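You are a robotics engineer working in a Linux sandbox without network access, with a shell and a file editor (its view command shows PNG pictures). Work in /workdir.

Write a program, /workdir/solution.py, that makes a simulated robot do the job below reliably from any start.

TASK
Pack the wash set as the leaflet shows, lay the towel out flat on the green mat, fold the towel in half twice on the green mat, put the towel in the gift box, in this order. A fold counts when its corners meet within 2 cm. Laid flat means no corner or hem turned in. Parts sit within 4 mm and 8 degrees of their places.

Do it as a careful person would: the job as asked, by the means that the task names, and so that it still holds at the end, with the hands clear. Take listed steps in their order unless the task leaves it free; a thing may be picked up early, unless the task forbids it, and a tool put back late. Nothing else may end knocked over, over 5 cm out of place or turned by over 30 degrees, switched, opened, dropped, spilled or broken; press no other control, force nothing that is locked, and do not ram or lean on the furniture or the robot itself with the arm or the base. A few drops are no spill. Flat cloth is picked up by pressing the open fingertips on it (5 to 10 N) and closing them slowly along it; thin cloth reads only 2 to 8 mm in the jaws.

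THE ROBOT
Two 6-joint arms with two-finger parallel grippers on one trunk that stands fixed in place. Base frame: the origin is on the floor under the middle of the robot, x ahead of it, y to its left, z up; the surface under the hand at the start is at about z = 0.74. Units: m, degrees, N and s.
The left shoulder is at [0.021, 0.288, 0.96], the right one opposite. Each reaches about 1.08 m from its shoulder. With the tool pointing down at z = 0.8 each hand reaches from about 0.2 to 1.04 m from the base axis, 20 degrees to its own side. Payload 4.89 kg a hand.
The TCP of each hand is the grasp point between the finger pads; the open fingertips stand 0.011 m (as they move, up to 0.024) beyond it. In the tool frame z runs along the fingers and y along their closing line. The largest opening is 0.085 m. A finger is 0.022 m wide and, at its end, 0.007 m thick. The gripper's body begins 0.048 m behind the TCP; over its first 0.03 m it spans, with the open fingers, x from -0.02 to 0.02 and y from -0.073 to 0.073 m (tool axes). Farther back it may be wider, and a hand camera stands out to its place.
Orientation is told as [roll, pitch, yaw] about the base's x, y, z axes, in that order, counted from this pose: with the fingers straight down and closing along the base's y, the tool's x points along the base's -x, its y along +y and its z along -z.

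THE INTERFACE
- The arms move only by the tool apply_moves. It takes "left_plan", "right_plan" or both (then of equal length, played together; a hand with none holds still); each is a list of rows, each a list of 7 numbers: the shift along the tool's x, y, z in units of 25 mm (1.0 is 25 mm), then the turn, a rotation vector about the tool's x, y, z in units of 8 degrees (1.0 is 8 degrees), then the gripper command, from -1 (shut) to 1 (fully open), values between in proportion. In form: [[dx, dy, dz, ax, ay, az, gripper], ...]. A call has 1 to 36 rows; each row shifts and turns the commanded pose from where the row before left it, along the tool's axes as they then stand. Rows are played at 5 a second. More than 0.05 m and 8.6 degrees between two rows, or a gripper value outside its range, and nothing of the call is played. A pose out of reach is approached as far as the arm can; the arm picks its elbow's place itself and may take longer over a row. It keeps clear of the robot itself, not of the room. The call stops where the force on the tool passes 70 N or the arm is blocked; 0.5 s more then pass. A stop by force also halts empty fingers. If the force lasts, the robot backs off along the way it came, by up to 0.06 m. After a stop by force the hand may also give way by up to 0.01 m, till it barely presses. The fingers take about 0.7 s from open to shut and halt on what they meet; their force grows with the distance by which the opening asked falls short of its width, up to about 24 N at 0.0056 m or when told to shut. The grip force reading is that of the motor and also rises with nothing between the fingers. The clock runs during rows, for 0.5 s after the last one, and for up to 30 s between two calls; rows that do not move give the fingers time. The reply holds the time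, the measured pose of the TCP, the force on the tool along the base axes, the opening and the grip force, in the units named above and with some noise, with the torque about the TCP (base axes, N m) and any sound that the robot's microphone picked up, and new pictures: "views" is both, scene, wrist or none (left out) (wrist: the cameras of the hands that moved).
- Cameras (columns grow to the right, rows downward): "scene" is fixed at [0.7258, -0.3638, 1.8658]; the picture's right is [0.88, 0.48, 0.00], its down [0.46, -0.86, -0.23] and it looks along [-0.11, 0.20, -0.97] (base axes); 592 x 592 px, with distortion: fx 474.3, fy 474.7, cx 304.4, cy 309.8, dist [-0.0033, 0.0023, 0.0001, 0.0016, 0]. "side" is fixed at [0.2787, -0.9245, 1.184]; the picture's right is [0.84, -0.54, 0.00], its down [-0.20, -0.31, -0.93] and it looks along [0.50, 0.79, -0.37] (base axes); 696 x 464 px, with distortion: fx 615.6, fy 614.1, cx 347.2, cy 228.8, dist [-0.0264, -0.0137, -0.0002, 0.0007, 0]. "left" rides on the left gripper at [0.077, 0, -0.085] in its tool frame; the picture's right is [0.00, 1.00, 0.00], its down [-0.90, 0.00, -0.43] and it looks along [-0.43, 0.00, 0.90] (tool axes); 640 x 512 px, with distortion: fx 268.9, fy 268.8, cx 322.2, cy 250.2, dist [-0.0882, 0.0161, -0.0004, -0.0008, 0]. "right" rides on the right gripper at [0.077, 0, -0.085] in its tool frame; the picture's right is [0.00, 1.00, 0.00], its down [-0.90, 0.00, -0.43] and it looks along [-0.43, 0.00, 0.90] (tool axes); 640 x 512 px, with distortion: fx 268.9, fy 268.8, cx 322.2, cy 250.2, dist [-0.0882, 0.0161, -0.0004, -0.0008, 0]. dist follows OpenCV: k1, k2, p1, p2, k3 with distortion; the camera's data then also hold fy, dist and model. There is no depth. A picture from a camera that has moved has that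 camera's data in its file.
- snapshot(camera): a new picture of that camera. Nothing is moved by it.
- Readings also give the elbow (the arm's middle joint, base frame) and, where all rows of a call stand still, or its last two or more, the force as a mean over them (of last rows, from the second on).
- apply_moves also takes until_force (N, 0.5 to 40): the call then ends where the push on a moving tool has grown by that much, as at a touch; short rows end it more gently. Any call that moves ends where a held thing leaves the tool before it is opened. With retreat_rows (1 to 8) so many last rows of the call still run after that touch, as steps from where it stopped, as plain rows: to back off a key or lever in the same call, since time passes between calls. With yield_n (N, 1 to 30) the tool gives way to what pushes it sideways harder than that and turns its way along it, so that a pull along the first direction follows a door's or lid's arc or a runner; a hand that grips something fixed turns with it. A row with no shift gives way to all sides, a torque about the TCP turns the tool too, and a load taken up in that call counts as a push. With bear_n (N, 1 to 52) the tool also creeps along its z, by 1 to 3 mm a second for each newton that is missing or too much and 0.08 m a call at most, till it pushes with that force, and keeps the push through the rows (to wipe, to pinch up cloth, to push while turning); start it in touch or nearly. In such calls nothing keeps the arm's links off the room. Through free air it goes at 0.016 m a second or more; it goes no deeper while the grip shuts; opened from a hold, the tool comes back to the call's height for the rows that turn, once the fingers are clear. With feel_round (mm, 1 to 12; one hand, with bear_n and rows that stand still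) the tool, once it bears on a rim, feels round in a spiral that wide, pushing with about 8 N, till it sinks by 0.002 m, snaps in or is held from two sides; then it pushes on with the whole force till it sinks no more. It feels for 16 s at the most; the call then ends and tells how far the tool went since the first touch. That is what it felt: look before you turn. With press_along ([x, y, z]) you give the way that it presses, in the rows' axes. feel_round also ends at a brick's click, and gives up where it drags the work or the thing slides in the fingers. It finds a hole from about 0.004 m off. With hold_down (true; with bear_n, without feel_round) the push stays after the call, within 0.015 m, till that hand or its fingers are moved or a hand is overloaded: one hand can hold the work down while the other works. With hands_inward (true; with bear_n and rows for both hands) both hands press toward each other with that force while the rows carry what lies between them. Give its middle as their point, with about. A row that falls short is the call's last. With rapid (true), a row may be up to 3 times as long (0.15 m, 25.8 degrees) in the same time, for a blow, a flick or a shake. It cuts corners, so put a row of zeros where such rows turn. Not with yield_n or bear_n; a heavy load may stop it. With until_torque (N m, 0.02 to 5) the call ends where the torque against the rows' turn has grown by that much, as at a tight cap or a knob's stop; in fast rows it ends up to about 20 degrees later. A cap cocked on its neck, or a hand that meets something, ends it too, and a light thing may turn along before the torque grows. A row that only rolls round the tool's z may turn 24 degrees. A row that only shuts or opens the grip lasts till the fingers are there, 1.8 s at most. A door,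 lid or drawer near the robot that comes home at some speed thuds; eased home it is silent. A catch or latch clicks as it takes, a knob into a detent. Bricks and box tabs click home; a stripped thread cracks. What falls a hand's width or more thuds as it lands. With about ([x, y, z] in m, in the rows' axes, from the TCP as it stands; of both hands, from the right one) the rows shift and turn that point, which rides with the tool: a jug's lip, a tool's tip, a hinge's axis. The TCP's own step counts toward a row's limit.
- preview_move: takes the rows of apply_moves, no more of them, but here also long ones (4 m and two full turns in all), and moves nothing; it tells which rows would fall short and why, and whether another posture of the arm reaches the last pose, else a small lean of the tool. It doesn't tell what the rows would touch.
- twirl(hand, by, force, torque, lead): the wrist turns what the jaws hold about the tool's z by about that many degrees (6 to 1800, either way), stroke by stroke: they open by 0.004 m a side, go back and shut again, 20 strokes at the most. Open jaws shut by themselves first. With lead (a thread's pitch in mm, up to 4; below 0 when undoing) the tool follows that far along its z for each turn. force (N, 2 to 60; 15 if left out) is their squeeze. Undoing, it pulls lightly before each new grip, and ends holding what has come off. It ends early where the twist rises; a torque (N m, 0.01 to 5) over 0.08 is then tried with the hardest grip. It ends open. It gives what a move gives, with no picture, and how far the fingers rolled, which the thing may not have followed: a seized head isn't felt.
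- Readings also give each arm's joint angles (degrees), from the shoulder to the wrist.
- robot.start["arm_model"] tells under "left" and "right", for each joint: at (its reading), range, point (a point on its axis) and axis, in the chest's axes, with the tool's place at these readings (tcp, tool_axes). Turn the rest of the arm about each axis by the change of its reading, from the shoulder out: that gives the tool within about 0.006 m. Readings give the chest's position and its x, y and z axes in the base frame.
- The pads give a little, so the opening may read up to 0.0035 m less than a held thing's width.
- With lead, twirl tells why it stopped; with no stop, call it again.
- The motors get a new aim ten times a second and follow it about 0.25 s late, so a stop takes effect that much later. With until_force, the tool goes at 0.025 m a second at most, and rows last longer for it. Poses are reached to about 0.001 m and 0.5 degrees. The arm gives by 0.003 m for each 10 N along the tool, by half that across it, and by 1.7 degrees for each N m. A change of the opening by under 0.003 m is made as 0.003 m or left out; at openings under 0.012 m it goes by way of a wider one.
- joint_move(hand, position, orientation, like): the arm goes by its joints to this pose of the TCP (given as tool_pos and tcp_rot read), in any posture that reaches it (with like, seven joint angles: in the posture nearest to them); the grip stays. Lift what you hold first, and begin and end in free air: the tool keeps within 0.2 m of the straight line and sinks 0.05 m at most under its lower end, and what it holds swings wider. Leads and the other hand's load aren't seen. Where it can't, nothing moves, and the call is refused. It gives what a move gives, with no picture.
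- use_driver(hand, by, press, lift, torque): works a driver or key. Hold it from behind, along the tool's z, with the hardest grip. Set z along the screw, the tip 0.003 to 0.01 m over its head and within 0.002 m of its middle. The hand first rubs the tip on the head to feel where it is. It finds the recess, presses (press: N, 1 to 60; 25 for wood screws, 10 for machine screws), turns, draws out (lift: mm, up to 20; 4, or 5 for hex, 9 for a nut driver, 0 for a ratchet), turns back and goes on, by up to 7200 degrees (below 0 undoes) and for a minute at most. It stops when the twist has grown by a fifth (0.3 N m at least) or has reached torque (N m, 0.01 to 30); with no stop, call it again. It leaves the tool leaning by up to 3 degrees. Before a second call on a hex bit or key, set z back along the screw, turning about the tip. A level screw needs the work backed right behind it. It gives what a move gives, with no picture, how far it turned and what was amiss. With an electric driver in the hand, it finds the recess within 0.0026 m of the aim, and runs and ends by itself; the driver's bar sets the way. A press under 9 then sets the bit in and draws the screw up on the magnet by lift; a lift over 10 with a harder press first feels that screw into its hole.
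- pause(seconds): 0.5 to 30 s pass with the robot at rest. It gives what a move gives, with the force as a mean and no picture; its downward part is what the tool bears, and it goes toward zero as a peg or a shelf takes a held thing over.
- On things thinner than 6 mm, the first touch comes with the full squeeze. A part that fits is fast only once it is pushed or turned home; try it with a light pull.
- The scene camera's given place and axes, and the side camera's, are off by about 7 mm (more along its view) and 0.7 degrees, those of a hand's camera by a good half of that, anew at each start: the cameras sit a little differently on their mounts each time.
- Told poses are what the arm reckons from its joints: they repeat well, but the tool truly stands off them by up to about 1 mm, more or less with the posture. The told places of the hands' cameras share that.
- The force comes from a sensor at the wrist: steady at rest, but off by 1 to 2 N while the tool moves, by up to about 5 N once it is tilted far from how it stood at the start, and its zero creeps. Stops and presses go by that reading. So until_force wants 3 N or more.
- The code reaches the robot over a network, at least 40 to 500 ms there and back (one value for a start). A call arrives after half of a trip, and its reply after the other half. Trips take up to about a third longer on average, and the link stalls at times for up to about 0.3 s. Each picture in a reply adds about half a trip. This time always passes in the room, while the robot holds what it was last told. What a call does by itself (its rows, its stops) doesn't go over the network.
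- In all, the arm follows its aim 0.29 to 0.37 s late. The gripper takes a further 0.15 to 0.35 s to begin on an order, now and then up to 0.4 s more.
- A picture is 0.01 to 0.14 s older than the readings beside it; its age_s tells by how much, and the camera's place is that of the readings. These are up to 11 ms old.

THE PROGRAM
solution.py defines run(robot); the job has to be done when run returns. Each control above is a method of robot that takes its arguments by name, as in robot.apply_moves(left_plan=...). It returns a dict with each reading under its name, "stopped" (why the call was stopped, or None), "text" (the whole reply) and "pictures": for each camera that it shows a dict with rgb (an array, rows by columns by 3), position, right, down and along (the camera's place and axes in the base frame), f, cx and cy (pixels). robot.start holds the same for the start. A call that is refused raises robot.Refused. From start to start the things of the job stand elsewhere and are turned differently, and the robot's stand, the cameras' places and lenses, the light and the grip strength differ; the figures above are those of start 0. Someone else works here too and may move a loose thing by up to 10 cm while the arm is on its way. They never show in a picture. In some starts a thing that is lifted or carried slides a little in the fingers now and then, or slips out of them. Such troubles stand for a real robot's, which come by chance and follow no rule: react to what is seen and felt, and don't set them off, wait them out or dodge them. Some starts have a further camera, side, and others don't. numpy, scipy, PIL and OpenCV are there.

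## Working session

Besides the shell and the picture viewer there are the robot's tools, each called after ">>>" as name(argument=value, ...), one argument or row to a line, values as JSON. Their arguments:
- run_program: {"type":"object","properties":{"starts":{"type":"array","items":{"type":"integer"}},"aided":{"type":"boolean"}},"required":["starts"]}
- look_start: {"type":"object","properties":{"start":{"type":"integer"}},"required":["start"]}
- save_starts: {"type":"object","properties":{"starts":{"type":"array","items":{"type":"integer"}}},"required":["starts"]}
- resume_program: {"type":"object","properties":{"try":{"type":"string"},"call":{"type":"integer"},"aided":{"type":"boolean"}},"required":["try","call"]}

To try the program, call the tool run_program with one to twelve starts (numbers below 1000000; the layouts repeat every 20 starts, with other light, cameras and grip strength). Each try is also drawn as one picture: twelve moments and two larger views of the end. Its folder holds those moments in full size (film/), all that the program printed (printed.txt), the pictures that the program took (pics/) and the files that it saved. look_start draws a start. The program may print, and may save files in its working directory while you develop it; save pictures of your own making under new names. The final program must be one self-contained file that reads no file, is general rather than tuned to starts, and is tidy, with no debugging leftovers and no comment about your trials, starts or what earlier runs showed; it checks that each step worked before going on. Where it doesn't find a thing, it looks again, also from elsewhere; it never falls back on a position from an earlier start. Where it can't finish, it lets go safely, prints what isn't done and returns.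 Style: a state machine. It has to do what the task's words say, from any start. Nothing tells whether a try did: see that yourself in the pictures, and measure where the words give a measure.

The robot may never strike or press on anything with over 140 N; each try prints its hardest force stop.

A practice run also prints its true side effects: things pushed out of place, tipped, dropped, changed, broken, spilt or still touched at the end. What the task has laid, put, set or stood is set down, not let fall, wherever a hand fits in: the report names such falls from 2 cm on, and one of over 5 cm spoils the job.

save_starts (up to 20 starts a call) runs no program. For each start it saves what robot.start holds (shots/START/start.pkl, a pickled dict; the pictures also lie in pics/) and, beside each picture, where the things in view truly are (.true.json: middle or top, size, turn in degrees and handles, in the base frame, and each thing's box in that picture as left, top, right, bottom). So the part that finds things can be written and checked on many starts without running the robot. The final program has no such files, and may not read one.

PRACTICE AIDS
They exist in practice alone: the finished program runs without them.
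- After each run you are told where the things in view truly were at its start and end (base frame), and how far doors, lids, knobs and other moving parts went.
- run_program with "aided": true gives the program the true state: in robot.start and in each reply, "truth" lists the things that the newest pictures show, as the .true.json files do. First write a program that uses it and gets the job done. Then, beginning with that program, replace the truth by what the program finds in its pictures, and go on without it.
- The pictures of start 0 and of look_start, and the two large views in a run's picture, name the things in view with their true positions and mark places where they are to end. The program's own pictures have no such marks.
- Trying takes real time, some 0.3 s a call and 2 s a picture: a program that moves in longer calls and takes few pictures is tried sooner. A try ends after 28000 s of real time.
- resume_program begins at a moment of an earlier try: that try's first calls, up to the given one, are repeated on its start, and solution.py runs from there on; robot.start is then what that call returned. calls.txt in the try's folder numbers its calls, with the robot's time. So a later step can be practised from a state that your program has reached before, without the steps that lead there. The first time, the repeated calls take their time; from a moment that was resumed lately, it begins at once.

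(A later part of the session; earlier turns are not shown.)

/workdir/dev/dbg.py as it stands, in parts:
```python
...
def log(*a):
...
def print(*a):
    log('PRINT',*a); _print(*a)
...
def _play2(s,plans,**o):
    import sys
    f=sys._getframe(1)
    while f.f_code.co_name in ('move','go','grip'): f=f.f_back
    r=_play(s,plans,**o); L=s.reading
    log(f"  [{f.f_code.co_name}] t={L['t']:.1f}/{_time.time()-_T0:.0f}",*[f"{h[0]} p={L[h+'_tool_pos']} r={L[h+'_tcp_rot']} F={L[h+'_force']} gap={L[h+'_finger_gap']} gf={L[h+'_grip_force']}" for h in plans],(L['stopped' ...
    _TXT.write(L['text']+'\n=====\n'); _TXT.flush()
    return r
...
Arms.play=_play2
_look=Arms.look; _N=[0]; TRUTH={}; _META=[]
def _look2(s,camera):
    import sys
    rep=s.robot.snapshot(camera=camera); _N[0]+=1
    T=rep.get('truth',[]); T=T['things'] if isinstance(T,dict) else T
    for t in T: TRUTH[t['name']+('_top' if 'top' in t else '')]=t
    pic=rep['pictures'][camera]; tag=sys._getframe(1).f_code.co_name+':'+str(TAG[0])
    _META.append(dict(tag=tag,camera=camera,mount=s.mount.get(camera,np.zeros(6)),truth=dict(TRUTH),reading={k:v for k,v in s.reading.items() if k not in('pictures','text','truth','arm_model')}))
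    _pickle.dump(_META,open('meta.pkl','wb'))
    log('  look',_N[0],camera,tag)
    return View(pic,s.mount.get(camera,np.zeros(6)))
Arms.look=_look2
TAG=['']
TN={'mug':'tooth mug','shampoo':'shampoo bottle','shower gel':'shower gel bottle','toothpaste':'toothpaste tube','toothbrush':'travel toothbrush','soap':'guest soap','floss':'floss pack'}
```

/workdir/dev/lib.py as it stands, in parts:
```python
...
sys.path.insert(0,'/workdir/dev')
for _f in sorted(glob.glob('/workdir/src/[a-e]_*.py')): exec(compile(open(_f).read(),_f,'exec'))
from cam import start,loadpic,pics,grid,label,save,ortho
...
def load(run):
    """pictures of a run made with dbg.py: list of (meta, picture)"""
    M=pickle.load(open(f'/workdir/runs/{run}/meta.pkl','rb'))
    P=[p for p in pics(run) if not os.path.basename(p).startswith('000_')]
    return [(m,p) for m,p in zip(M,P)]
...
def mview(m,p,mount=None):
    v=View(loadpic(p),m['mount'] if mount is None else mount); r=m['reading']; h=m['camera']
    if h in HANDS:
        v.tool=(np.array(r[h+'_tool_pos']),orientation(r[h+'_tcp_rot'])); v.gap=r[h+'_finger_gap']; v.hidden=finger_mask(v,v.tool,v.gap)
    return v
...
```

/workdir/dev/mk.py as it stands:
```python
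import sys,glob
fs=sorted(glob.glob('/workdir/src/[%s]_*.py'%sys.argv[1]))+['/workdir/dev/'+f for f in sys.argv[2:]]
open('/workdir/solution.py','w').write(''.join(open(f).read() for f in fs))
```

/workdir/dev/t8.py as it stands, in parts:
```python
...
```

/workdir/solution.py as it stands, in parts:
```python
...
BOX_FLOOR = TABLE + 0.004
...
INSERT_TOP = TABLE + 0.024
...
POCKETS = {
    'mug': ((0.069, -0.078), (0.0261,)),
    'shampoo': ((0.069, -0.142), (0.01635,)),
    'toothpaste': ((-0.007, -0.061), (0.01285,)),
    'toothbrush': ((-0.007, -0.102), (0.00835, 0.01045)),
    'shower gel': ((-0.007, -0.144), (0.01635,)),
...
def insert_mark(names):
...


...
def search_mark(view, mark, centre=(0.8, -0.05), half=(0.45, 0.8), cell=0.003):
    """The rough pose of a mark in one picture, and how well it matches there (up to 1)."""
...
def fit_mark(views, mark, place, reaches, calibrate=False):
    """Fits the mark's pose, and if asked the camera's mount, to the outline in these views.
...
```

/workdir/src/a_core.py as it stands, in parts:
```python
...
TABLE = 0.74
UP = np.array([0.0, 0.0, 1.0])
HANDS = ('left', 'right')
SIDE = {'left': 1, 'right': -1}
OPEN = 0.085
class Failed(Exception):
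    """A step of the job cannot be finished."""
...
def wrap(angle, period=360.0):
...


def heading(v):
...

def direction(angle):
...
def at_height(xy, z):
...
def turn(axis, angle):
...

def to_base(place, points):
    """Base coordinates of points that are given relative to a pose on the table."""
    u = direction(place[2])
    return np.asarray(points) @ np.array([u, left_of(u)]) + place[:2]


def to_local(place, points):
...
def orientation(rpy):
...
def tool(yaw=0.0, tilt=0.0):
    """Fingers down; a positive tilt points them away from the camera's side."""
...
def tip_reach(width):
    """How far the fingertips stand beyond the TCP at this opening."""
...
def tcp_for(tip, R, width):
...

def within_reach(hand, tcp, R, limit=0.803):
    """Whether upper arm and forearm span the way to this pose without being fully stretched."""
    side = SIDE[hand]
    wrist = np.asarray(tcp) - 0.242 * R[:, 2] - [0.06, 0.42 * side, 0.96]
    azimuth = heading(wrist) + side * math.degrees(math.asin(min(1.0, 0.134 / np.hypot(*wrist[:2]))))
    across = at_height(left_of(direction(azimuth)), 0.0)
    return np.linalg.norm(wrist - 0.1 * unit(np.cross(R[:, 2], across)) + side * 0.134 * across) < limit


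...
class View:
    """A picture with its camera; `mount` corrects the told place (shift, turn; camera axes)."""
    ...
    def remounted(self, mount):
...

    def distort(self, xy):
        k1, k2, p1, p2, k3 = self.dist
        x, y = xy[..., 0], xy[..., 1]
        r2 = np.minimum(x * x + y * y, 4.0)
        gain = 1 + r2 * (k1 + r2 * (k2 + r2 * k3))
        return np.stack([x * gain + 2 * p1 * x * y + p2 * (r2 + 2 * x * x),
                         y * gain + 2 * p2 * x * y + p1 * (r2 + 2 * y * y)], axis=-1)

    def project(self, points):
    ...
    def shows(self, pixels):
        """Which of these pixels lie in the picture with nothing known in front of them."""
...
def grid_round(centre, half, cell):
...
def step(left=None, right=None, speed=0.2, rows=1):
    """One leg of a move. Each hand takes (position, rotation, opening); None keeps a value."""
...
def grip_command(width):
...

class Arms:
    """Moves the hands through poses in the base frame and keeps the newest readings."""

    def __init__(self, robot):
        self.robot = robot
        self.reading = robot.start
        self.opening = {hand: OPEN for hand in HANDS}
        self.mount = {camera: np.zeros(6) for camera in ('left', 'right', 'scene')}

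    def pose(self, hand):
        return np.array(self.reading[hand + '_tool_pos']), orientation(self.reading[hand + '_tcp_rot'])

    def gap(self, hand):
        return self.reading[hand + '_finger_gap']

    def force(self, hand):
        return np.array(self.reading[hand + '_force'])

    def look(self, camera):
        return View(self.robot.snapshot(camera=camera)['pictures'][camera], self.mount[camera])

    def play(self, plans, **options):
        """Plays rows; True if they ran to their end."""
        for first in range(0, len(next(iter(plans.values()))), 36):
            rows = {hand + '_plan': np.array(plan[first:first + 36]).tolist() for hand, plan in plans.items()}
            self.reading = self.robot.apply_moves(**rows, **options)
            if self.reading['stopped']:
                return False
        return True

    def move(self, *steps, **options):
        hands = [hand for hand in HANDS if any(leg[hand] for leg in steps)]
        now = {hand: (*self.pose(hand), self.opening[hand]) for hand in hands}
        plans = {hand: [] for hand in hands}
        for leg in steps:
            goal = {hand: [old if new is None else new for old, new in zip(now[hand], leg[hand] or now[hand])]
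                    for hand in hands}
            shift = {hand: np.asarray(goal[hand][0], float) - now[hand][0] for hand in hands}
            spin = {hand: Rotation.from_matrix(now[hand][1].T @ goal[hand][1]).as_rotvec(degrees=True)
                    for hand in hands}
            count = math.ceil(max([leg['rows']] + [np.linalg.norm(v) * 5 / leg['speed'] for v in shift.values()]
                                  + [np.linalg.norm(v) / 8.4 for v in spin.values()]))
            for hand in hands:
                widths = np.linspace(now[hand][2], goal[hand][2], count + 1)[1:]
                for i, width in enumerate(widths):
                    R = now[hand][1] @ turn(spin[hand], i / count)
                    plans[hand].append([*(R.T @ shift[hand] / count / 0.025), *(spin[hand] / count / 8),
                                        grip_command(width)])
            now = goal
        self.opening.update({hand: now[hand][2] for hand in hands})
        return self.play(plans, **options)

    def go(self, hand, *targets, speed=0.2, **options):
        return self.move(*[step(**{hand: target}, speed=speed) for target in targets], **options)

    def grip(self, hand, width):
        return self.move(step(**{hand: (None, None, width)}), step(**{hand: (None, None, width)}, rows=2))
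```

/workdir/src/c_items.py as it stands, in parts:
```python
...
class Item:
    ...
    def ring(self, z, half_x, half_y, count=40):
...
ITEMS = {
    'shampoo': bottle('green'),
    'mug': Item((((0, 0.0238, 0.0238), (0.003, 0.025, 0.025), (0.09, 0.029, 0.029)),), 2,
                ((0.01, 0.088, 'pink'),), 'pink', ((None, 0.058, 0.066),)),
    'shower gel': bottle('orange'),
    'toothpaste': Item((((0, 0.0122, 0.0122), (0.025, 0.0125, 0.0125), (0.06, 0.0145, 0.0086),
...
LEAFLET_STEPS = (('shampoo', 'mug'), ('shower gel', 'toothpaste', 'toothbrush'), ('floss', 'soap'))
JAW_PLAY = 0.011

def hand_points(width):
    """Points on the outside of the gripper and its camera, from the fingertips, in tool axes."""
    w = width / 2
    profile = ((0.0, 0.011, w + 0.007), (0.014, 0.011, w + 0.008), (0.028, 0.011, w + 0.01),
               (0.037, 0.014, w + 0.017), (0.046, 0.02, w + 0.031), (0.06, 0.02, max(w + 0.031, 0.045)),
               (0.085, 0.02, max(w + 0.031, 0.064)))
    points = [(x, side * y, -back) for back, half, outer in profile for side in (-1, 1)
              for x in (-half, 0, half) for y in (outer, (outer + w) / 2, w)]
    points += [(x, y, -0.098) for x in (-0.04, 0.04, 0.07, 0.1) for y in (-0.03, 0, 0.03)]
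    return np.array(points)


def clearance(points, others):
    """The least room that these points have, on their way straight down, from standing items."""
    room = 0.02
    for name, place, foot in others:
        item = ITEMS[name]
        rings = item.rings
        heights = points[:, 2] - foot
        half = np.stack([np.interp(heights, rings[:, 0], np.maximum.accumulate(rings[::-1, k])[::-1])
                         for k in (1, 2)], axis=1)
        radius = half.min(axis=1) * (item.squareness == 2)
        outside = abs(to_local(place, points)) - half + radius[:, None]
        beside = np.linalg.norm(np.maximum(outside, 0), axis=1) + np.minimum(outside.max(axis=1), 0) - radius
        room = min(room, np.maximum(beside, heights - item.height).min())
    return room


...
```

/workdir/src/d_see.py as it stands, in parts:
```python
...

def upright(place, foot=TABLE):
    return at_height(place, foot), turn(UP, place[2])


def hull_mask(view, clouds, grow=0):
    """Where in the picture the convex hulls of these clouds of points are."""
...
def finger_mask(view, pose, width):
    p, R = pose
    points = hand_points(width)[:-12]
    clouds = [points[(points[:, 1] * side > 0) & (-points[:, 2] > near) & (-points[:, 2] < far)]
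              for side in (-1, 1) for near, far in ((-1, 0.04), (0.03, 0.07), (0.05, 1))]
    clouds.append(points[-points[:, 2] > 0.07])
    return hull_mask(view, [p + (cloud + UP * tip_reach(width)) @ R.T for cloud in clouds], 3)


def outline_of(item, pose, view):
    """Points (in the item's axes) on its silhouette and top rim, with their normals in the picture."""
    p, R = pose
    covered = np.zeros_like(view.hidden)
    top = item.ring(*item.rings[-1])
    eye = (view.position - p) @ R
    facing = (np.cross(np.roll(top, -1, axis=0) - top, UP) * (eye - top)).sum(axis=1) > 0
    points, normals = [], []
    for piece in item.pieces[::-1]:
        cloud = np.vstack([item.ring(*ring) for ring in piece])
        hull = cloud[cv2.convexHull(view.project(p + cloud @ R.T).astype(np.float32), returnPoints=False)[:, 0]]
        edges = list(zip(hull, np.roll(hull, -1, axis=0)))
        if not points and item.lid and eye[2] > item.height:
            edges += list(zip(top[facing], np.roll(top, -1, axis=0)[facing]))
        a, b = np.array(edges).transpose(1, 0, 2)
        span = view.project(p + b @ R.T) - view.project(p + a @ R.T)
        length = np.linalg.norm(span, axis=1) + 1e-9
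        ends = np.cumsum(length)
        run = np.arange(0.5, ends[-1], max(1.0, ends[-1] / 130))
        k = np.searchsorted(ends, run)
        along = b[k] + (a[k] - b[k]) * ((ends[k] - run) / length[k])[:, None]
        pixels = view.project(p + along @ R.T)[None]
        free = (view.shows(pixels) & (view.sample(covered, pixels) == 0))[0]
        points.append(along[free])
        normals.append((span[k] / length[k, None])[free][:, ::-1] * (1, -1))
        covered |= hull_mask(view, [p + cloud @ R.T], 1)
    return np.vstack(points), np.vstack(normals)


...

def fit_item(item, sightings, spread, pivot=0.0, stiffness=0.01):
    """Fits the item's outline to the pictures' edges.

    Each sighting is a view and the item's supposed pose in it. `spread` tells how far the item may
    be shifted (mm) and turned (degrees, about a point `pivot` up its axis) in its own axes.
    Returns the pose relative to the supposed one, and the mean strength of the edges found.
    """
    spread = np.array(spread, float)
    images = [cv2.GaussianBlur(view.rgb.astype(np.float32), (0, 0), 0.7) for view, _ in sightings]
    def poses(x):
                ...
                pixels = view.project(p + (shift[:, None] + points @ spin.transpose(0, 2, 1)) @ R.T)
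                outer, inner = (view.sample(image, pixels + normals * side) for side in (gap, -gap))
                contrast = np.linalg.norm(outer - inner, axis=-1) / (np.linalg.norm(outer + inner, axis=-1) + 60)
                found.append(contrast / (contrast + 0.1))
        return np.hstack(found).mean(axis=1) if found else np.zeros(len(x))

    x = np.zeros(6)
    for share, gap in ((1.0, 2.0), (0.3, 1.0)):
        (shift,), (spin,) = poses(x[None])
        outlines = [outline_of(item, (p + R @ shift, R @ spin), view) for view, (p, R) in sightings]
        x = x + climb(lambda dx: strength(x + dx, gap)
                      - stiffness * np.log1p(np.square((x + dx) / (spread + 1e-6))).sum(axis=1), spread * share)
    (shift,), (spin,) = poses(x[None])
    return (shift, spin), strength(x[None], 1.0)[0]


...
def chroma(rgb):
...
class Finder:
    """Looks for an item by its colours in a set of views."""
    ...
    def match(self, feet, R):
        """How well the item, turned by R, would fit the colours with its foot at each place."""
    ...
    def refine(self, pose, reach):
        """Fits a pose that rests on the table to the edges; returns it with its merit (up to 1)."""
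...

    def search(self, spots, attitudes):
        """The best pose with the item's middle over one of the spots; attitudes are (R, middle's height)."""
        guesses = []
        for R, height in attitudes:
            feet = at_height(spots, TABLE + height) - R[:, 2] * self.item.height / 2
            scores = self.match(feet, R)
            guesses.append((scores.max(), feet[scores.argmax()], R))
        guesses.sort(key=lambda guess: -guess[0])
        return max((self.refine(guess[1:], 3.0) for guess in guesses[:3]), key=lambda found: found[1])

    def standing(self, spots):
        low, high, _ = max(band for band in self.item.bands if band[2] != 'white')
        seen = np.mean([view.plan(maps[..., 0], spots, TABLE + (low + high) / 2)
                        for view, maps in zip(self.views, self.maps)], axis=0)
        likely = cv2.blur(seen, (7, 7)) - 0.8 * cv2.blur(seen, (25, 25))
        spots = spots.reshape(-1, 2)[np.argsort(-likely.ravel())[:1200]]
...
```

View /workdir/v/a.png

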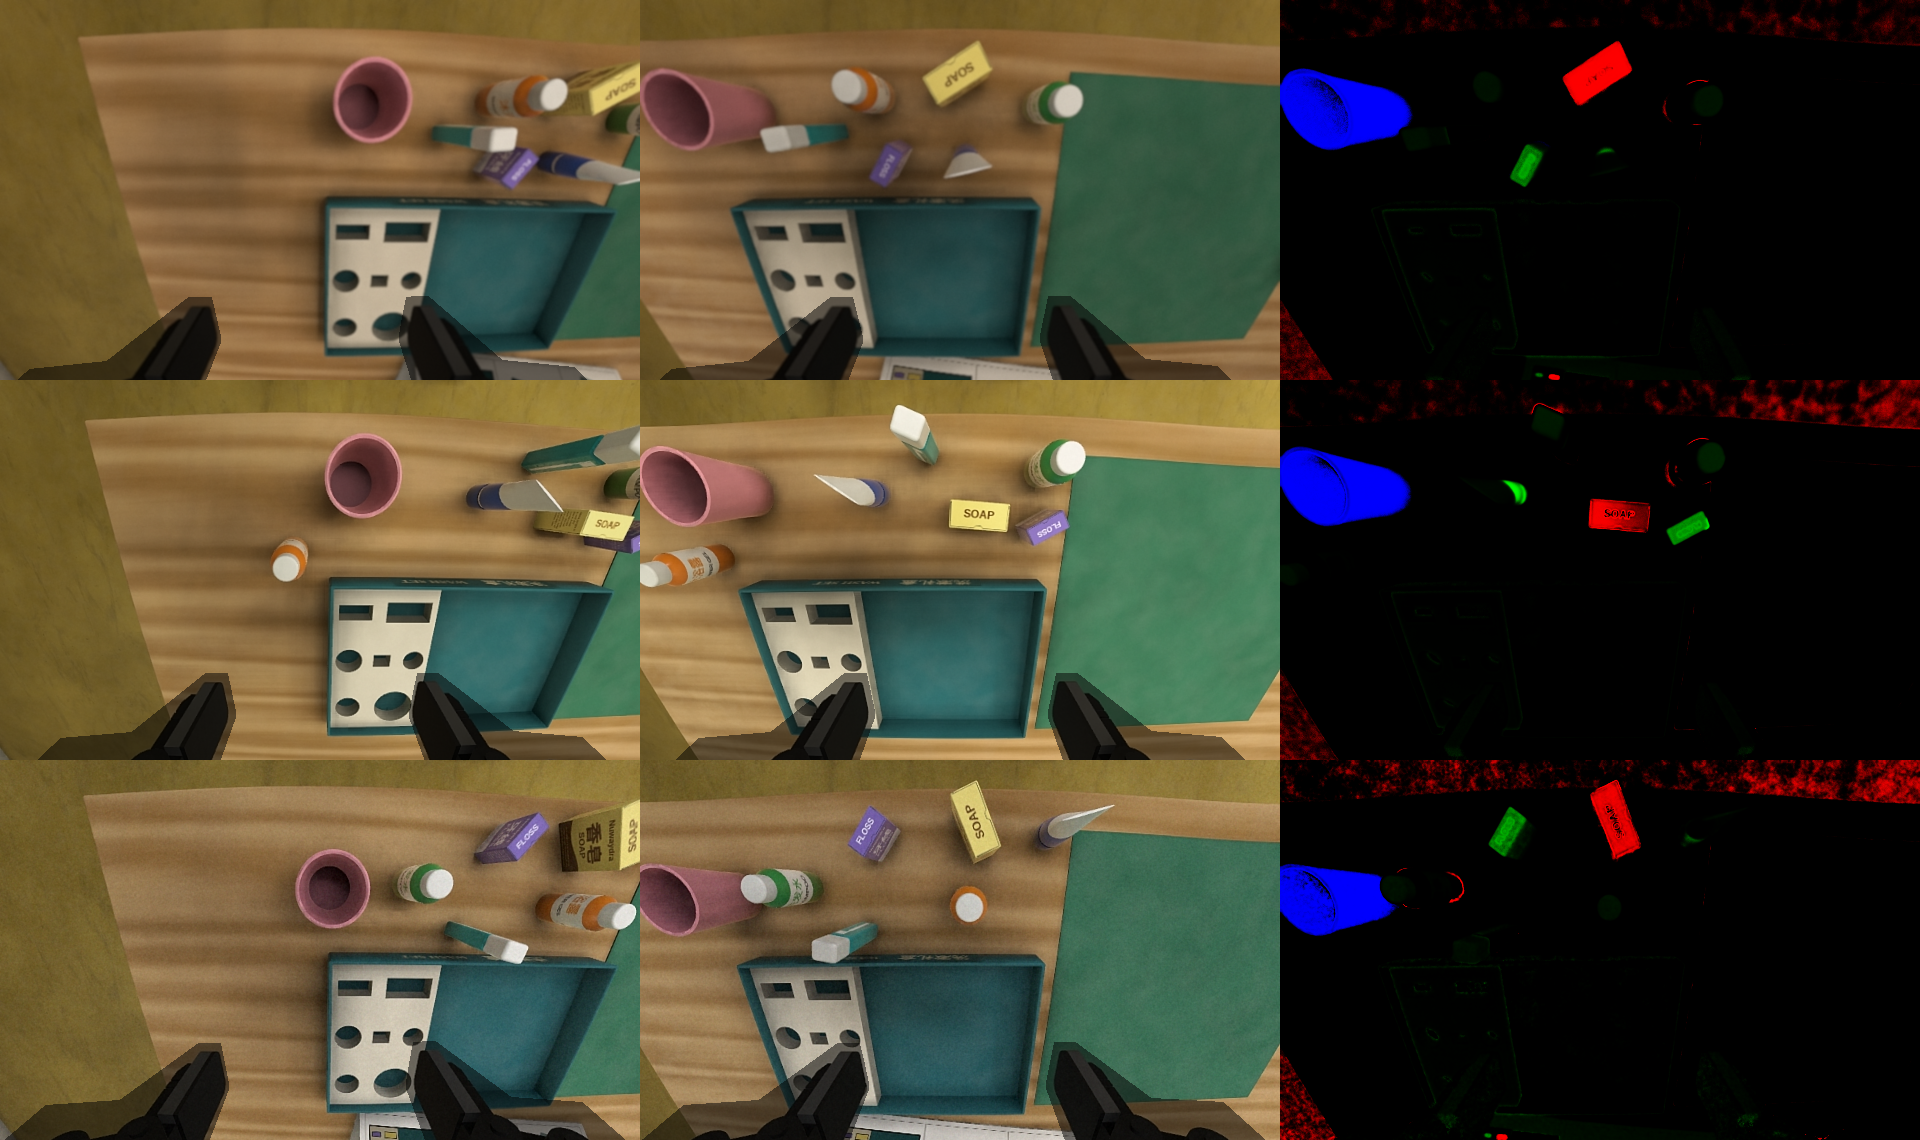

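```bash
cd /workdir/src; python3 - <<'E'
p='a_core.py'; s=open(p).read()
a=s.index("class Arms:")
s=s[:a]+'''class Arms:
    """Moves the hands through poses in the base frame and keeps the newest readings."""

    def __init__(self, robot):
        self.robot = robot
        self.reading = robot.start
        self.aim = {hand: self.pose(hand) for hand in HANDS}
        self.opening = {hand: OPEN for hand in HANDS}
        self.mount = {camera: np.zeros(6) for camera in (*HANDS, 'scene')}

    def pose(self, hand):
        return np.array(self.reading[hand + '_tool_pos']), orientation(self.reading[hand + '_tcp_rot'])

    def gap(self, hand):
        return self.reading[hand + '_finger_gap']

    def look(self, camera):
        view = View(self.robot.snapshot(camera=camera)['pictures'][camera], self.mount[camera])
        if camera in HANDS:
            view.hide(finger_hulls(self.pose(camera), self.gap(camera)), 3)
        return view

    def play(self, plans, **options):
        """Plays rows; True if they ran to their end."""
        for first in range(0, len(next(iter(plans.values()))), 36):
            rows = {hand + '_plan': np.array(plan[first:first + 36]).tolist() for hand, plan in plans.items()}
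            self.reading = self.robot.apply_moves(**rows, **options)
            if self.reading['stopped']:
                break
        self.aim.update({hand: self.pose(hand) for hand in plans})
        return not self.reading['stopped']

    def move(self, *steps, **options):
        hands = [hand for hand in HANDS if any(leg[hand] for leg in steps)]
        now = {hand: (*self.aim[hand], self.opening[hand]) for hand in hands}
        plans = {hand: [] for hand in hands}
        for leg in steps:
            goal = {hand: [old if new is None else new for old, new in zip(now[hand], leg[hand] or now[hand])]
                    for hand in hands}
            shift = {hand: np.asarray(goal[hand][0], float) - now[hand][0] for hand in hands}
            spin = {hand: rotation_vector(now[hand][1].T @ goal[hand][1]) for hand in hands}
            count = math.ceil(max([leg['rows']] + [np.linalg.norm(v) * 5 / leg['speed'] for v in shift.values()]
                                  + [np.linalg.norm(v) / 8.4 for v in spin.values()]))
            for hand in hands:
                widths = np.linspace(now[hand][2], goal[hand][2], count + 1)[1:]
                for i, width in enumerate(widths):
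                    R = now[hand][1] @ turn(spin[hand], i / count)
                    plans[hand].append([*(R.T @ shift[hand] / count / 0.025), *(spin[hand] / count / 8),
                                        grip_command(width)])
            now = goal
        finished = self.play(plans, **options)
        for hand in hands:
            p, R, self.opening[hand] = now[hand]
            self.aim[hand] = steadied((np.asarray(p, float), R), self.pose(hand))
        return finished

    def go(self, hand, *targets, speed=0.2, **options):
        return self.move(*[step(**{hand: target}, speed=speed) for target in targets], **options)

    def shift(self, hand, *shifts, **options):
        return self.go(hand, *[(p, None, None) for p in self.aim[hand][0] + np.cumsum(shifts, axis=0)], **options)

    def rise(self, hand, z, speed=0.15):
        if self.aim[hand][0][2] < z:
            self.go(hand, (at_height(self.aim[hand][0], z), None, None), speed=speed)

    def grip(self, hand, width):
        return self.move(step(**{hand: (None, None, width)}), step(**{hand: (None, None, width)}, rows=2))


'''
s=s.replace('''def to_base(''','''def rotation_vector(R):
    return Rotation.from_matrix(R).as_rotvec(degrees=True)


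def compose(outer, inner):
    return outer[0] + outer[1] @ inner[0], outer[1] @ inner[1]


def inverse(pose):
    return -pose[0] @ pose[1], pose[1].T


def to_base(''')
s=s.replace('''class Arms:''','''def steadied(asked, measured):
    """The best guess of the commanded pose; an arm that has arrived stands a little off it."""
    shift, spin = measured[0] - asked[0], rotation_vector(asked[1].T @ measured[1])
    if np.linalg.norm(shift) > 0.0018 or np.linalg.norm(spin) > 0.8:
        return measured
    return asked[0] + 0.3 * shift, asked[1] @ turn(spin, 0.3)


class Arms:''')
s=s.replace('''    def distort(self''','''    def silhouette(self, clouds, grow):
        """Where in the picture the convex hulls of these clouds of points are."""
        mask = np.zeros_like(self.hidden)
        for cloud in clouds:
            pixels = np.clip(self.project(cloud), -2000, 2000)
            cv2.fillConvexPoly(mask, cv2.convexHull(np.round(pixels).astype(np.int32)), 1)
        return cv2.dilate(mask, np.ones((2 * grow + 1,) * 2, np.uint8))

    def hide(self, clouds, grow):
        self.hidden = self.hidden | self.silhouette(clouds, grow)

    def distort(self''')
s=s.replace('''def within_reach(''','''def finger_points(width):
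    """Points on the outside of both fingers and their linkage, from the tips, in tool axes."""
    w = width / 2
    profile = ((0.0, 0.011, w + 0.007), (0.014, 0.011, w + 0.008), (0.028, 0.011, w + 0.01),
               (0.037, 0.014, w + 0.017), (0.046, 0.02, w + 0.031), (0.06, 0.02, max(w + 0.031, 0.045)),
               (0.085, 0.02, max(w + 0.031, 0.064)))
    return np.array([(x, side * y, -back) for back, half, outer in profile for side in (-1, 1)
                     for x in (-half, 0, half) for y in (outer, (outer + w) / 2, w + 1e-4)])


def finger_hulls(pose, width):
    points = finger_points(width)
    back = -points[:, 2]
    clouds = [points[(points[:, 1] * side > 0) & (back > near) & (back < far)]
              for side in (-1, 1) for near, far in ((-1, 0.03), (0.02, 0.04), (0.03, 0.07), (0.05, 1))]
    return [pose[0] + (cloud + UP * tip_reach(width)) @ pose[1].T for cloud in clouds + [points[back > 0.07]]]


def within_reach(''')
open(p,'w').write(s)

p='c_items.py'; s=open(p).read()
a=s.index("def hand_points"); b=s.index("def clearance")
s=s[:a].rstrip('\n')+'''
CAMERA_POINTS = np.array([(x, y, -0.098) for x in (-0.04, 0.04, 0.07, 0.1) for y in (-0.03, 0, 0.03)])


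def upright(place, foot=TABLE):
    return at_height(place, foot), turn(UP, place[2])


def place_of(pose):
    return np.array([*pose[0][:2], heading(pose[1][:, 0])])


def body_of(item, pose):
    return [pose[0] + np.vstack([item.ring(*ring) for ring in piece]) @ pose[1].T for piece in item.pieces]


def seat(box, name):
    """The item's pose in its pocket; long sides run along the box."""
    return upright([*to_base(box, POCKETS[name][0]), box[2] - 90], BOX_FLOOR)


def clearance(points, others):
    """The least room that these points have, on their way straight down, from standing items."""
    room = 0.02
    for name, pose in others.items():
        item = ITEMS[name]
        rings = item.rings
        heights = points[:, 2] - pose[0][2]
        half = np.stack([np.interp(heights, rings[:, 0], np.maximum.accumulate(rings[::-1, k])[::-1])
                         for k in (1, 2)], axis=1)
        radius = half.min(axis=1) * (item.squareness == 2)
        outside = abs(to_local(place_of(pose), points)) - half + radius[:, None]
        beside = np.linalg.norm(np.maximum(outside, 0), axis=1) + np.minimum(outside.max(axis=1), 0) - radius
        room = min(room, np.maximum(beside, heights - item.height).min())
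    return room


@dataclass
class Grasp:
    """How an item is taken and put: the hand's tilt and its yaw at both ends."""
    width: float
    height: float
    tilt: float
    pick_yaw: float = 0.0
    put_yaw: float = 0.0

    def hand_pose(self, foot, yaw):
        R = tool(yaw, self.tilt)
        pads = foot + UP * (self.height + 0.01)
        return tcp_for(pads + 0.01 * R[:, 2], R, self.width), R

    def cost(self, foot, yaw, others, lift):
        p, R = self.hand_pose(foot, yaw)
        if abs(yaw) > 140 or not within_reach('right', p + lift * UP, R):
            return math.inf
        points = np.vstack([finger_points(self.width + JAW_PLAY), CAMERA_POINTS]) + UP * tip_reach(self.width)
        room = clearance(p + points @ R.T, others)
        return 1000 * max(0.005 - room, 0) + 100 * max(0.012 - room, 0) + abs(yaw) / 200


def plan_grasp(name, pose, goal, standing, packed):
    """The grip that leaves most room to the neighbours, both on the table and in the box."""
    yaw_now, yaw_goal = place_of(pose)[2], place_of(goal)[2]
    best = (math.inf, None)
    for rank, (angle, width, height) in enumerate(ITEMS[name].grips):
        if angle is None:
            pairs = [(range(-120, 121, 10), range(-90, 91, 10))]
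        else:
            flips = (0,) if name == 'toothbrush' else (0, 180)
            pairs = [([yaw], [wrap(yaw + wrap(yaw_goal - yaw_now, 180) + flip) for flip in flips])
                     for yaw in (wrap(yaw_now + angle + 90), wrap(yaw_now + angle - 90))]
        for tilt in range(0, 31, 5):
            grasp = Grasp(width, height, tilt)
            for pick_yaws, put_yaws in pairs:
                pick = min((grasp.cost(pose[0], yaw, standing, 0.13), yaw) for yaw in pick_yaws)
                put = min((grasp.cost(goal[0], yaw, packed, 0.065), yaw) for yaw in put_yaws)
                cost = pick[0] + put[0] + rank + tilt / 5
                if cost < best[0]:
                    best = (cost, Grasp(width, height, tilt, pick[1], put[1]))
    return best[1]


'''
open(p,'w').write(s)

p='d_see.py'; s=open(p).read()
a=s.index("def upright"); b=s.index("def outline_of")
s=s[:a]+s[b:]
s=s.replace("hull_mask(view, [p + cloud @ R.T], 1)","view.silhouette([p + cloud @ R.T], 1)")
s=s.replace("if not points and item.lid and eye[2] > item.height:","if not points and item.lid in ('white', 'yellow', 'purple') and eye[2] > item.height:")
s=s.replace("""        (shift,), (spin,) = poses(x[None])
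        outlines = [outline_of(item, (p + R @ shift, R @ spin), view) for view, (p, R) in sightings]
""","""        (shift,), (spin,) = poses(x[None])
        outlines = [outline_of(item, compose(pose, (shift, spin)), view) for view, pose in sightings]
""")
s=s.replace("stiffness * np.log1p(np.square((x + dx) / (spread + 1e-6))).sum(axis=1)","stiffness * np.square((x + dx) / (spread + 1e-6)).sum(axis=1)")
s=s.replace("stiffness=0.01)","stiffness=0.002)")
a=s.index("        p, R = pose\n        level"); b=s.index("    def search")
s=s[:a]+'''        level = np.round(abs(pose[1][2]))
        swing = 0 if self.item.is_round and level[2] else 2 * reach
        change, edges = fit_item(self.item, [(view, pose) for view in self.views],
                                 [*(reach * (1 - level)), *(swing * level)], self.item.height / 2)
        pose = compose(pose, change)
        return pose, edges * max(self.match(pose[0][None], pose[1])[0], 0) ** 0.5

'''+s[b:]
s=s.replace("""        return max((self.refine(guess[1:], 3.0) for guess in guesses[:3]), key=lambda found: found[1])
""","""        best = max((self.refine(guess[1:], 5.0) for guess in guesses[:3]), key=lambda found: found[1])
        return self.refine(best[0], 2.0)
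""")
s=s.replace("TABLE + (low + high) / 2)","TABLE + high - 0.005)").replace("[:1200]","[:2000]").replace("low, high, _ = max(band for band in self.item.bands if band[2] != 'white')","high = max(band[1] for band in self.item.bands if band[2] != 'white')")
s=s.replace("likely = cv2.blur(seen, (7, 7)) - 0.8 * cv2.blur(seen, (25, 25))","likely = cv2.blur(seen, (9, 9)) - cv2.blur(seen, (31, 31))")
open(p,'w').write(s)
E
cat > f_pack.py <<'E'
# ---------------------------------------------------------------- the job: packing

PARKED = {hand: (np.array([0.42, 0.55 * SIDE[hand], 1.08]), tool(), OPEN) for hand in HANDS}
CRUISE = 0.9              # height of the empty hand over the standing items
CARRY = TABLE + 0.128     # height of a carried item's foot
FOUND = 0.14              # least merit of an item that counts as seen
HOPS = [np.zeros(2)] + [radius * direction(360 * (i * stride) / count)
                        for radius, count, stride in ((0.0012, 6, 1), (0.0023, 11, 4), (0.0034, 16, 7))
                        for i in range(count)]


class Worker:
    """What all states share. A state is a method that acts and returns the next state."""

    def __init__(self, robot):
        self.arms = Arms(robot)
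        self.tries = {}

    def attempt(self, what, limit):
        """Counts a try at something and gives up when there have been too many."""
        self.tries[what] = self.tries.get(what, 0) + 1
        if self.tries[what] > limit:
            raise Failed(f'could not {what}')
        return self.tries[what] - 1


class Packer(Worker):
    """Puts the wash set into its pockets with the right hand."""

    def __init__(self, robot):
        super().__init__(robot)
        self.box = self.white = None
        self.standing, self.packed = {}, []
        self.name = self.grasp = self.held = None

    def seats(self):
        return {name: seat(self.box, name) for name in self.packed}

    def find_box(self):
        arms = self.arms
        count = self.attempt('find the gift box', 5)
        if count == 0:
            views = [View(arms.robot.start['pictures'][camera]) for camera in ('scene', 'right')]
        else:
            lookout = ([0.5 + 0.1 * (count % 2), -0.15 * count, 1.08], tool(), OPEN)
            arms.move(step(left=PARKED['left'], right=lookout))
            views = [arms.look('right'), arms.look('scene')]
        self.box, score = max((search_mark(view, insert_mark(POCKETS)) for view in views), key=lambda r: r[1])
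        return self.calibrate if score > 0.58 else self.find_box

    def calibrate(self):
        """Looks at the pockets from several sides, to learn both their place and the camera's."""
        arms, mark = self.arms, insert_mark(POCKETS)
        arms.move(step(left=PARKED['left'], right=(at_height(to_base(self.box, (-0.1, -0.1)), 0.99), tool(), OPEN)))
        views = [arms.look('right')]
        rough, score = search_mark(views[0], mark, self.box[:2], (0.28, 0.34), 0.002)
        if score < 0.5:
            return self.find_box
        for yaw in (70, 0, -70):
            arms.go('right', (at_height(to_base(rough, (-0.035, -0.104)), CRUISE), tool(yaw), OPEN))
            views.append(arms.look('right'))
        self.box, mount, share = fit_mark(views, mark, rough, (0.009, 0.006, 0.004, 0.002, 0.002), calibrate=True)
        if share < 0.7:
            arms.rise('right', 1.0)
            return self.find_box
        arms.mount['right'] = mount
        bare = to_base(self.box, grid_round((0.025, -0.11), (0.006, 0.04), 0.002))
        self.white = chroma(np.median(views[2].remounted(mount).plan(views[2].rgb, bare, INSERT_TOP), axis=(0, 1)))
        return self.survey

    def survey(self):
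        """Finds the items that are still to be packed."""
        arms = self.arms
        count = self.attempt('find the wash set', 14)
        arms.rise('right', CRUISE)
        views = []
        for y in (-0.22, -0.04, 0.14):
            spot = to_base(self.box, (-0.21 + 0.05 * (count % 3), y + 0.04 * (count % 2)))
            arms.go('right', (at_height(spot, 0.985), tool(), OPEN), speed=0.24)
            views.append(arms.look('right'))
        self.track_box(views[1])
        spots = to_base(self.box, grid_round((-0.06, -0.03), (0.21, 0.39), 0.003))
        self.standing = {}
        for name in ITEMS:
            if name not in self.packed:
                pose, merit = Finder(ITEMS[name], views, self.white).standing(spots)
                if merit > FOUND:
                    self.standing[name] = pose
        return self.choose_item

    def track_box(self, view, held=()):
        """Updates the box's pose from the empty pockets; False if they are not to be seen."""
        view = view.remounted(self.arms.mount['right'])
        view.hide([*held, *(cloud for name, pose in self.seats().items() for cloud in body_of(ITEMS[name], pose))], 2)
        mark = insert_mark([name for name in POCKETS if name not in self.packed])
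        box, _, share = fit_mark([view], mark, self.box, (0.005, 0.003, 0.002, 0.0015))
        if share < 0.6:
            rough, _ = search_mark(view, mark, self.box[:2], (0.26, 0.32), 0.002)
            box, _, share = fit_mark([view], mark, rough, (0.008, 0.005, 0.003, 0.002, 0.0015))
        if share >= 0.6:
            self.box = box
        return share >= 0.6

    def choose_item(self):
        due = [[name for name in names if name not in self.packed] for names in LEAFLET_STEPS]
        if not any(due):
            return self.after_packing
        seen = [name for name in next(filter(None, due)) if name in self.standing]
        if not seen:
            return self.survey
        self.name = seen[0]
        return self.approach

    def plan(self):
        others = {name: pose for name, pose in self.standing.items() if name != self.name}
        self.grasp = plan_grasp(self.name, self.standing[self.name], seat(self.box, self.name), others, self.seats())
        if self.grasp is None:
            raise Failed(f'the {self.name} is out of reach')
        return self.grasp.hand_pose(self.standing[self.name][0], self.grasp.pick_yaw)

    def approach(self):
        """Hovers over the item and makes sure that it and its neighbours are still there."""
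        arms, item = self.arms, ITEMS[self.name]
        count = self.attempt(f'take the {self.name}', 6)
        p, R = self.plan()
        arms.rise('right', CRUISE)
        arms.go('right', (at_height(p, CRUISE), R, self.grasp.width + JAW_PLAY), speed=0.24)
        view = arms.look('right')
        before = self.standing[self.name]
        pose, merit = Finder(item, [view], self.white).refine(before, 2.0)
        if merit < FOUND or np.linalg.norm(pose[0] - before[0]) > 0.005:
            return self.survey
        self.standing[self.name] = pose
        for name, other in self.standing.items():
            near = 0 < np.linalg.norm(other[0] - pose[0]) < 0.12
            in_sight = view.shows(view.project(np.vstack(body_of(ITEMS[name], other)))[None]).mean() > 0.8
            if count == 0 and near and in_sight and Finder(ITEMS[name], [view], self.white).refine(other, 1.0)[1] < 0.06:
                return self.survey
        return self.take

    def take(self):
        arms, pose = self.arms, self.standing[self.name]
        p, R = self.plan()
        width = self.grasp.width
        arms.go('right', (at_height(p, CRUISE), R, width + JAW_PLAY))
        if arms.go('right', (p, R, None), speed=0.025, until_force=6):
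            arms.grip('right', max(width - 0.009, 0.0))
            if abs(arms.gap('right') - width) < 0.004:
                foot, axes = compose(inverse(arms.pose('right')), pose)
                twist = heading(R[:, 0]) - heading(pose[1][:, 0])
                axes = axes @ turn(UP, twist if ITEMS[self.name].is_round else 0)
                self.held = (foot * (1, 0, 1), axes)
                return self.carry
            arms.grip('right', width + JAW_PLAY)
        return self.survey

    def holding(self):
        return self.arms.gap('right') > self.grasp.width - 0.0055

    def hand_for(self, foot, R):
        return foot - R @ self.held[0], R, None

    def sighting(self):
        view = self.arms.look('right')
        return view, self.arms.pose('right')

    def fit_held(self, sightings):
        """Corrects the item's pose in the hand; it may have slid between the fingers."""
        item = ITEMS[self.name]
        across = abs(self.held[1][1]) > 0.7
        views = [(view, compose(hand, self.held)) for view, hand in sightings]
        fits = []
        for slide, lean, sink in ((1.5, 1.0, 0.15), (4.0, 4.0, 7.0)):
            spread = [*np.where(across[:2], 0.7, slide), sink, *np.where(across[:2], lean, 0.6), 1.0 - item.is_round]
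            fits.append(fit_item(item, views, spread, self.grasp.height + 0.01))
        change, _ = fits[fits[1][1] > fits[0][1] + 0.045]
        self.held = compose(self.held, change)

    def carry(self):
        """Brings the item over its pocket and measures both there, in the same pictures."""
        arms, item = self.arms, ITEMS[self.name]
        R = tool(self.grasp.put_yaw, self.grasp.tilt)
        start = compose(arms.aim['right'], self.held)[0]
        goal = seat(self.box, self.name)[0]
        short = to_base(self.box, (min(POCKETS[self.name][0][0] - 0.06, -0.03), POCKETS[self.name][0][1]))
        lifted = arms.shift('right', UP * (CARRY - start[2]), speed=0.12)
        if not (lifted and arms.go('right', self.hand_for(at_height(short, CARRY), R)) and self.holding()):
            return self.lost
        first = self.sighting()
        self.track_box(first[0], body_of(item, compose(first[1], self.held)))
        moved = seat(self.box, self.name)[0] - goal
        if np.linalg.norm(moved) > 0.008:
            self.attempt('reach the gift box', 4)
            return self.carry
        if not arms.go('right', self.hand_for(at_height(goal, INSERT_TOP + 0.04), R), speed=0.12):
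            return self.lost
        second = self.sighting()
        self.fit_held([first, second])
        self.track_box(second[0], body_of(item, compose(second[1], self.held)))
        return self.insert

    def insert(self):
        """Lowers the item till it touches; where it lands on the pocket's rim, hops a little aside."""
        arms, item = self.arms, ITEMS[self.name]
        goal, axes = seat(self.box, self.name)
        R = tool(self.grasp.put_yaw, self.grasp.tilt)
        now = R @ self.held[1]
        lean = np.cross(now[:, 2], UP)
        if np.linalg.norm(lean) > 0.03:
            R = turn(lean, math.degrees(1)) @ R
        if not item.is_round:
            R = turn(UP, wrap(heading(axes[:, 0]) - heading(now[:, 0]), 180) / 2) @ R
        arms.go('right', self.hand_for(at_height(goal, INSERT_TOP + 0.008), R), speed=0.06)
        last = HOPS[0]
        for hop in HOPS:
            if hop is not last:
                arms.shift('right', UP * 0.003, at_height(hop - last, 0.0), speed=0.02)
            last = hop
            arms.shift('right', -UP * 0.036, speed=0.02, until_force=4)
            if not self.holding():
                return self.lost
            if compose(arms.pose('right'), self.held)[0][2] < INSERT_TOP - 0.006:
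                return self.set_down
        return self.put_back

    def set_down(self):
        arms = self.arms
        if compose(arms.pose('right'), self.held)[0][2] > BOX_FLOOR + 0.002:
            arms.shift('right', -UP * 0.018, speed=0.015, until_force=12)
        arms.grip('right', self.grasp.width + 0.008)
        arms.rise('right', CRUISE - 0.012, speed=0.1)
        self.held = None
        del self.standing[self.name]
        return self.check_seat

    def check_seat(self):
        arms, item = self.arms, ITEMS[self.name]
        view = arms.look('right')
        _, merit = Finder(item, [view], self.white).refine(seat(self.box, self.name), 0.7)
        arms.go('right', (at_height(arms.aim['right'][0] - (0.04, 0, 0), CRUISE), None, None))
        if merit < FOUND:
            return self.survey
        self.packed.append(self.name)
        return self.choose_item

    def put_back(self):
        """Stands the item where it was taken, to try again with a fresh grip."""
        arms = self.arms
        foot = self.standing[self.name][0]
        R = tool(self.grasp.pick_yaw, self.grasp.tilt)
        here = compose(arms.aim['right'], self.held)[0]
        arms.go('right', self.hand_for(at_height(here - (0.04, 0, 0), CARRY), arms.aim['right'][1]),
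                self.hand_for(at_height(foot, CARRY), R), self.hand_for(foot + 0.02 * UP, R), speed=0.12)
        arms.shift('right', -UP * 0.03, speed=0.02, until_force=4)
        return self.lost

    def lost(self):
        self.arms.grip('right', self.grasp.width + JAW_PLAY)
        self.held = None
        return self.survey


E
cd ../dev; python3 - <<'E'
s=open('dbg.py').read()
s=s.replace("('move','go','grip')","('move','go','grip','shift','rise')")
a=s.index("_look=Arms.look"); b=s.index("TAG=")
s=s[:a]+'''_look=Arms.look; _N=[0]; TRUTH={}; _META=[]
class _Spy:
    def __init__(s,r): s.r=r; s.start=r.start
    def __getattr__(s,k): return getattr(s.r,k)
    def snapshot(s,camera):
        rep=s.r.snapshot(camera=camera); T=rep.get('truth',[]); T=T['things'] if isinstance(T,dict) else T
        for t in T: TRUTH[t['name']+('_top' if 'top' in t else '')]=t
        if 'towel' in [t['name'] for t in T] and TAG[0].startswith('T'): log('   towel',TRUTH['towel']['own_corners'],TRUTH['towel']['lies_open'])
        return rep
def _look2(s,camera):
    v=_look(s,camera); _N[0]+=1
    _META.append(dict(tag=TAG[0],camera=camera,mount=s.mount.get(camera,np.zeros(6)),truth=dict(TRUTH),reading={k:v for k,v in s.reading.items() if k not in('pictures','text','truth','arm_model')}))
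    _pickle.dump(_META,open('meta.pkl','wb'))
    log('  look',_N[0],camera,TAG[0])
    return v
Arms.look=_look2
def _fmt(r):
    if isinstance(r,tuple): return '('+','.join(_fmt(x) for x in r)+')'
    if isinstance(r,np.ndarray):
        if r.shape==(3,3): return 'R'+str(np.round(rotation_vector(r),1).tolist())
        return str(np.round(r,4).tolist()) if r.size<13 else f'arr{r.shape}'
    if isinstance(r,(float,np.floating)): return f'{r:.3f}'
    return str(r)[:150]
def spy(owner,name):
    f=owner[name] if isinstance(owner,dict) else getattr(owner,name)
    def g(*a,**k):
        r=f(*a,**k); log('   ',name,_fmt(r)); return r
    if isinstance(owner,dict): owner[name]=g
    else: setattr(owner,name,g)
'''+s[b:]
open('dbg.py','w').write(s)
s=open('lib.py').read()
s=s.replace("v.hidden=finger_mask(v,v.tool,v.gap)","v.hide(finger_hulls(v.tool,v.gap),3)").replace("[a-e]_*.py","[a-g]_*.py")
open('lib.py','w').write(s)
E
cat > p2.py <<'E'
for _n in ('fit_mark','search_mark','plan_grasp'): spy(globals(),_n)
spy(Finder,'standing')
_rf=Finder.refine
def _rf2(s,pose,reach):
    r=_rf(s,pose,reach)
    if TAG[0].split()[0]!='survey': log('    refine',s.item.bands[0][2],(r[0][0]-pose[0])*1000,r[1])
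    return r
Finder.refine=_rf2
_fi=fit_item
def fit_item(*a,**k):
    r=_fi(*a,**k)
    if TAG[0].startswith('carry'): log('    held',np.round(r[0][0]*1000,1),np.round(rotation_vector(r[0][1]),1),r[1])
    return r
Packer.after_packing=None
def run(robot):
    j=Packer(_Spy(robot)); state=j.find_box
    try:
        while state:
            TAG[0]=state.__name__+' '+str(j.name); log('STATE',TAG[0]); state=state()
    except Failed as e: print('failed',e)
    print(len(j.packed),j.tries)
E
python3 mk.py a-df dbg.py p2.py; python3 -m pyflakes ../solution.py 2>/dev/null | head; python3 t8.py 1 2>&1 | tail -5
```

```text
22 10 ampoo -1,-0,+0 0.30/0.35 0.34 | mug -0,+1,+0 0.34/0.64 0.33 | r gel -1,+0,+0 0.31/0.45 0.28 | paste -0,+1,-1 0.39/0.60 0.35 | brush -1,+1,+1 0.41/0.65 0.40 | floss -1,+1,-0 0.33/0.61 0.38 | soap +155,-484,+31 0.04/0.39 0.00
27 10 ampoo -0,-2,+0 0.27/0.25 0.40 | mug -0,-2,+0 0.36/0.64 0.35 | r gel +0,-1,+0 0.39/0.64 0.35 | paste -1,-3,+1 0.31/0.38 0.16 | brush -0,-2,+3 0.25/0.26 0.22 | floss -1,-1,-2 0.29/0.41 0.48 | soap +186,-525,-85 0.06/0.34 0.00
31 10 ampoo +1,-2,+0 0.22/0.20 0.28 | mug +1,+1,+0 0.40/0.71 0.37 | r gel +1,+2,+0 0.35/0.54 0.32 | paste +1,+0,-1 0.36/0.64 0.33 | brush +1,+1,-1 0.37/0.55 0.48 | floss +1,+1,-2 0.37/0.58 0.42 | soap +1,+0,+0 0.38/0.59 0.41
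38 10 ampoo -0,-1,+0 0.41/0.55 0.36 | mug +2,-1,+0 0.38/0.85 0.35 | r gel +0,-1,+0 0.40/0.68 0.36 | paste +0,+0,-1 0.41/0.64 0.37 | brush +0,-0,-3 0.36/0.55 0.43 | floss +0,-0,+1 0.38/0.62 0.44 | soap +1,-0,-0 0.34/0.64 0.35
```

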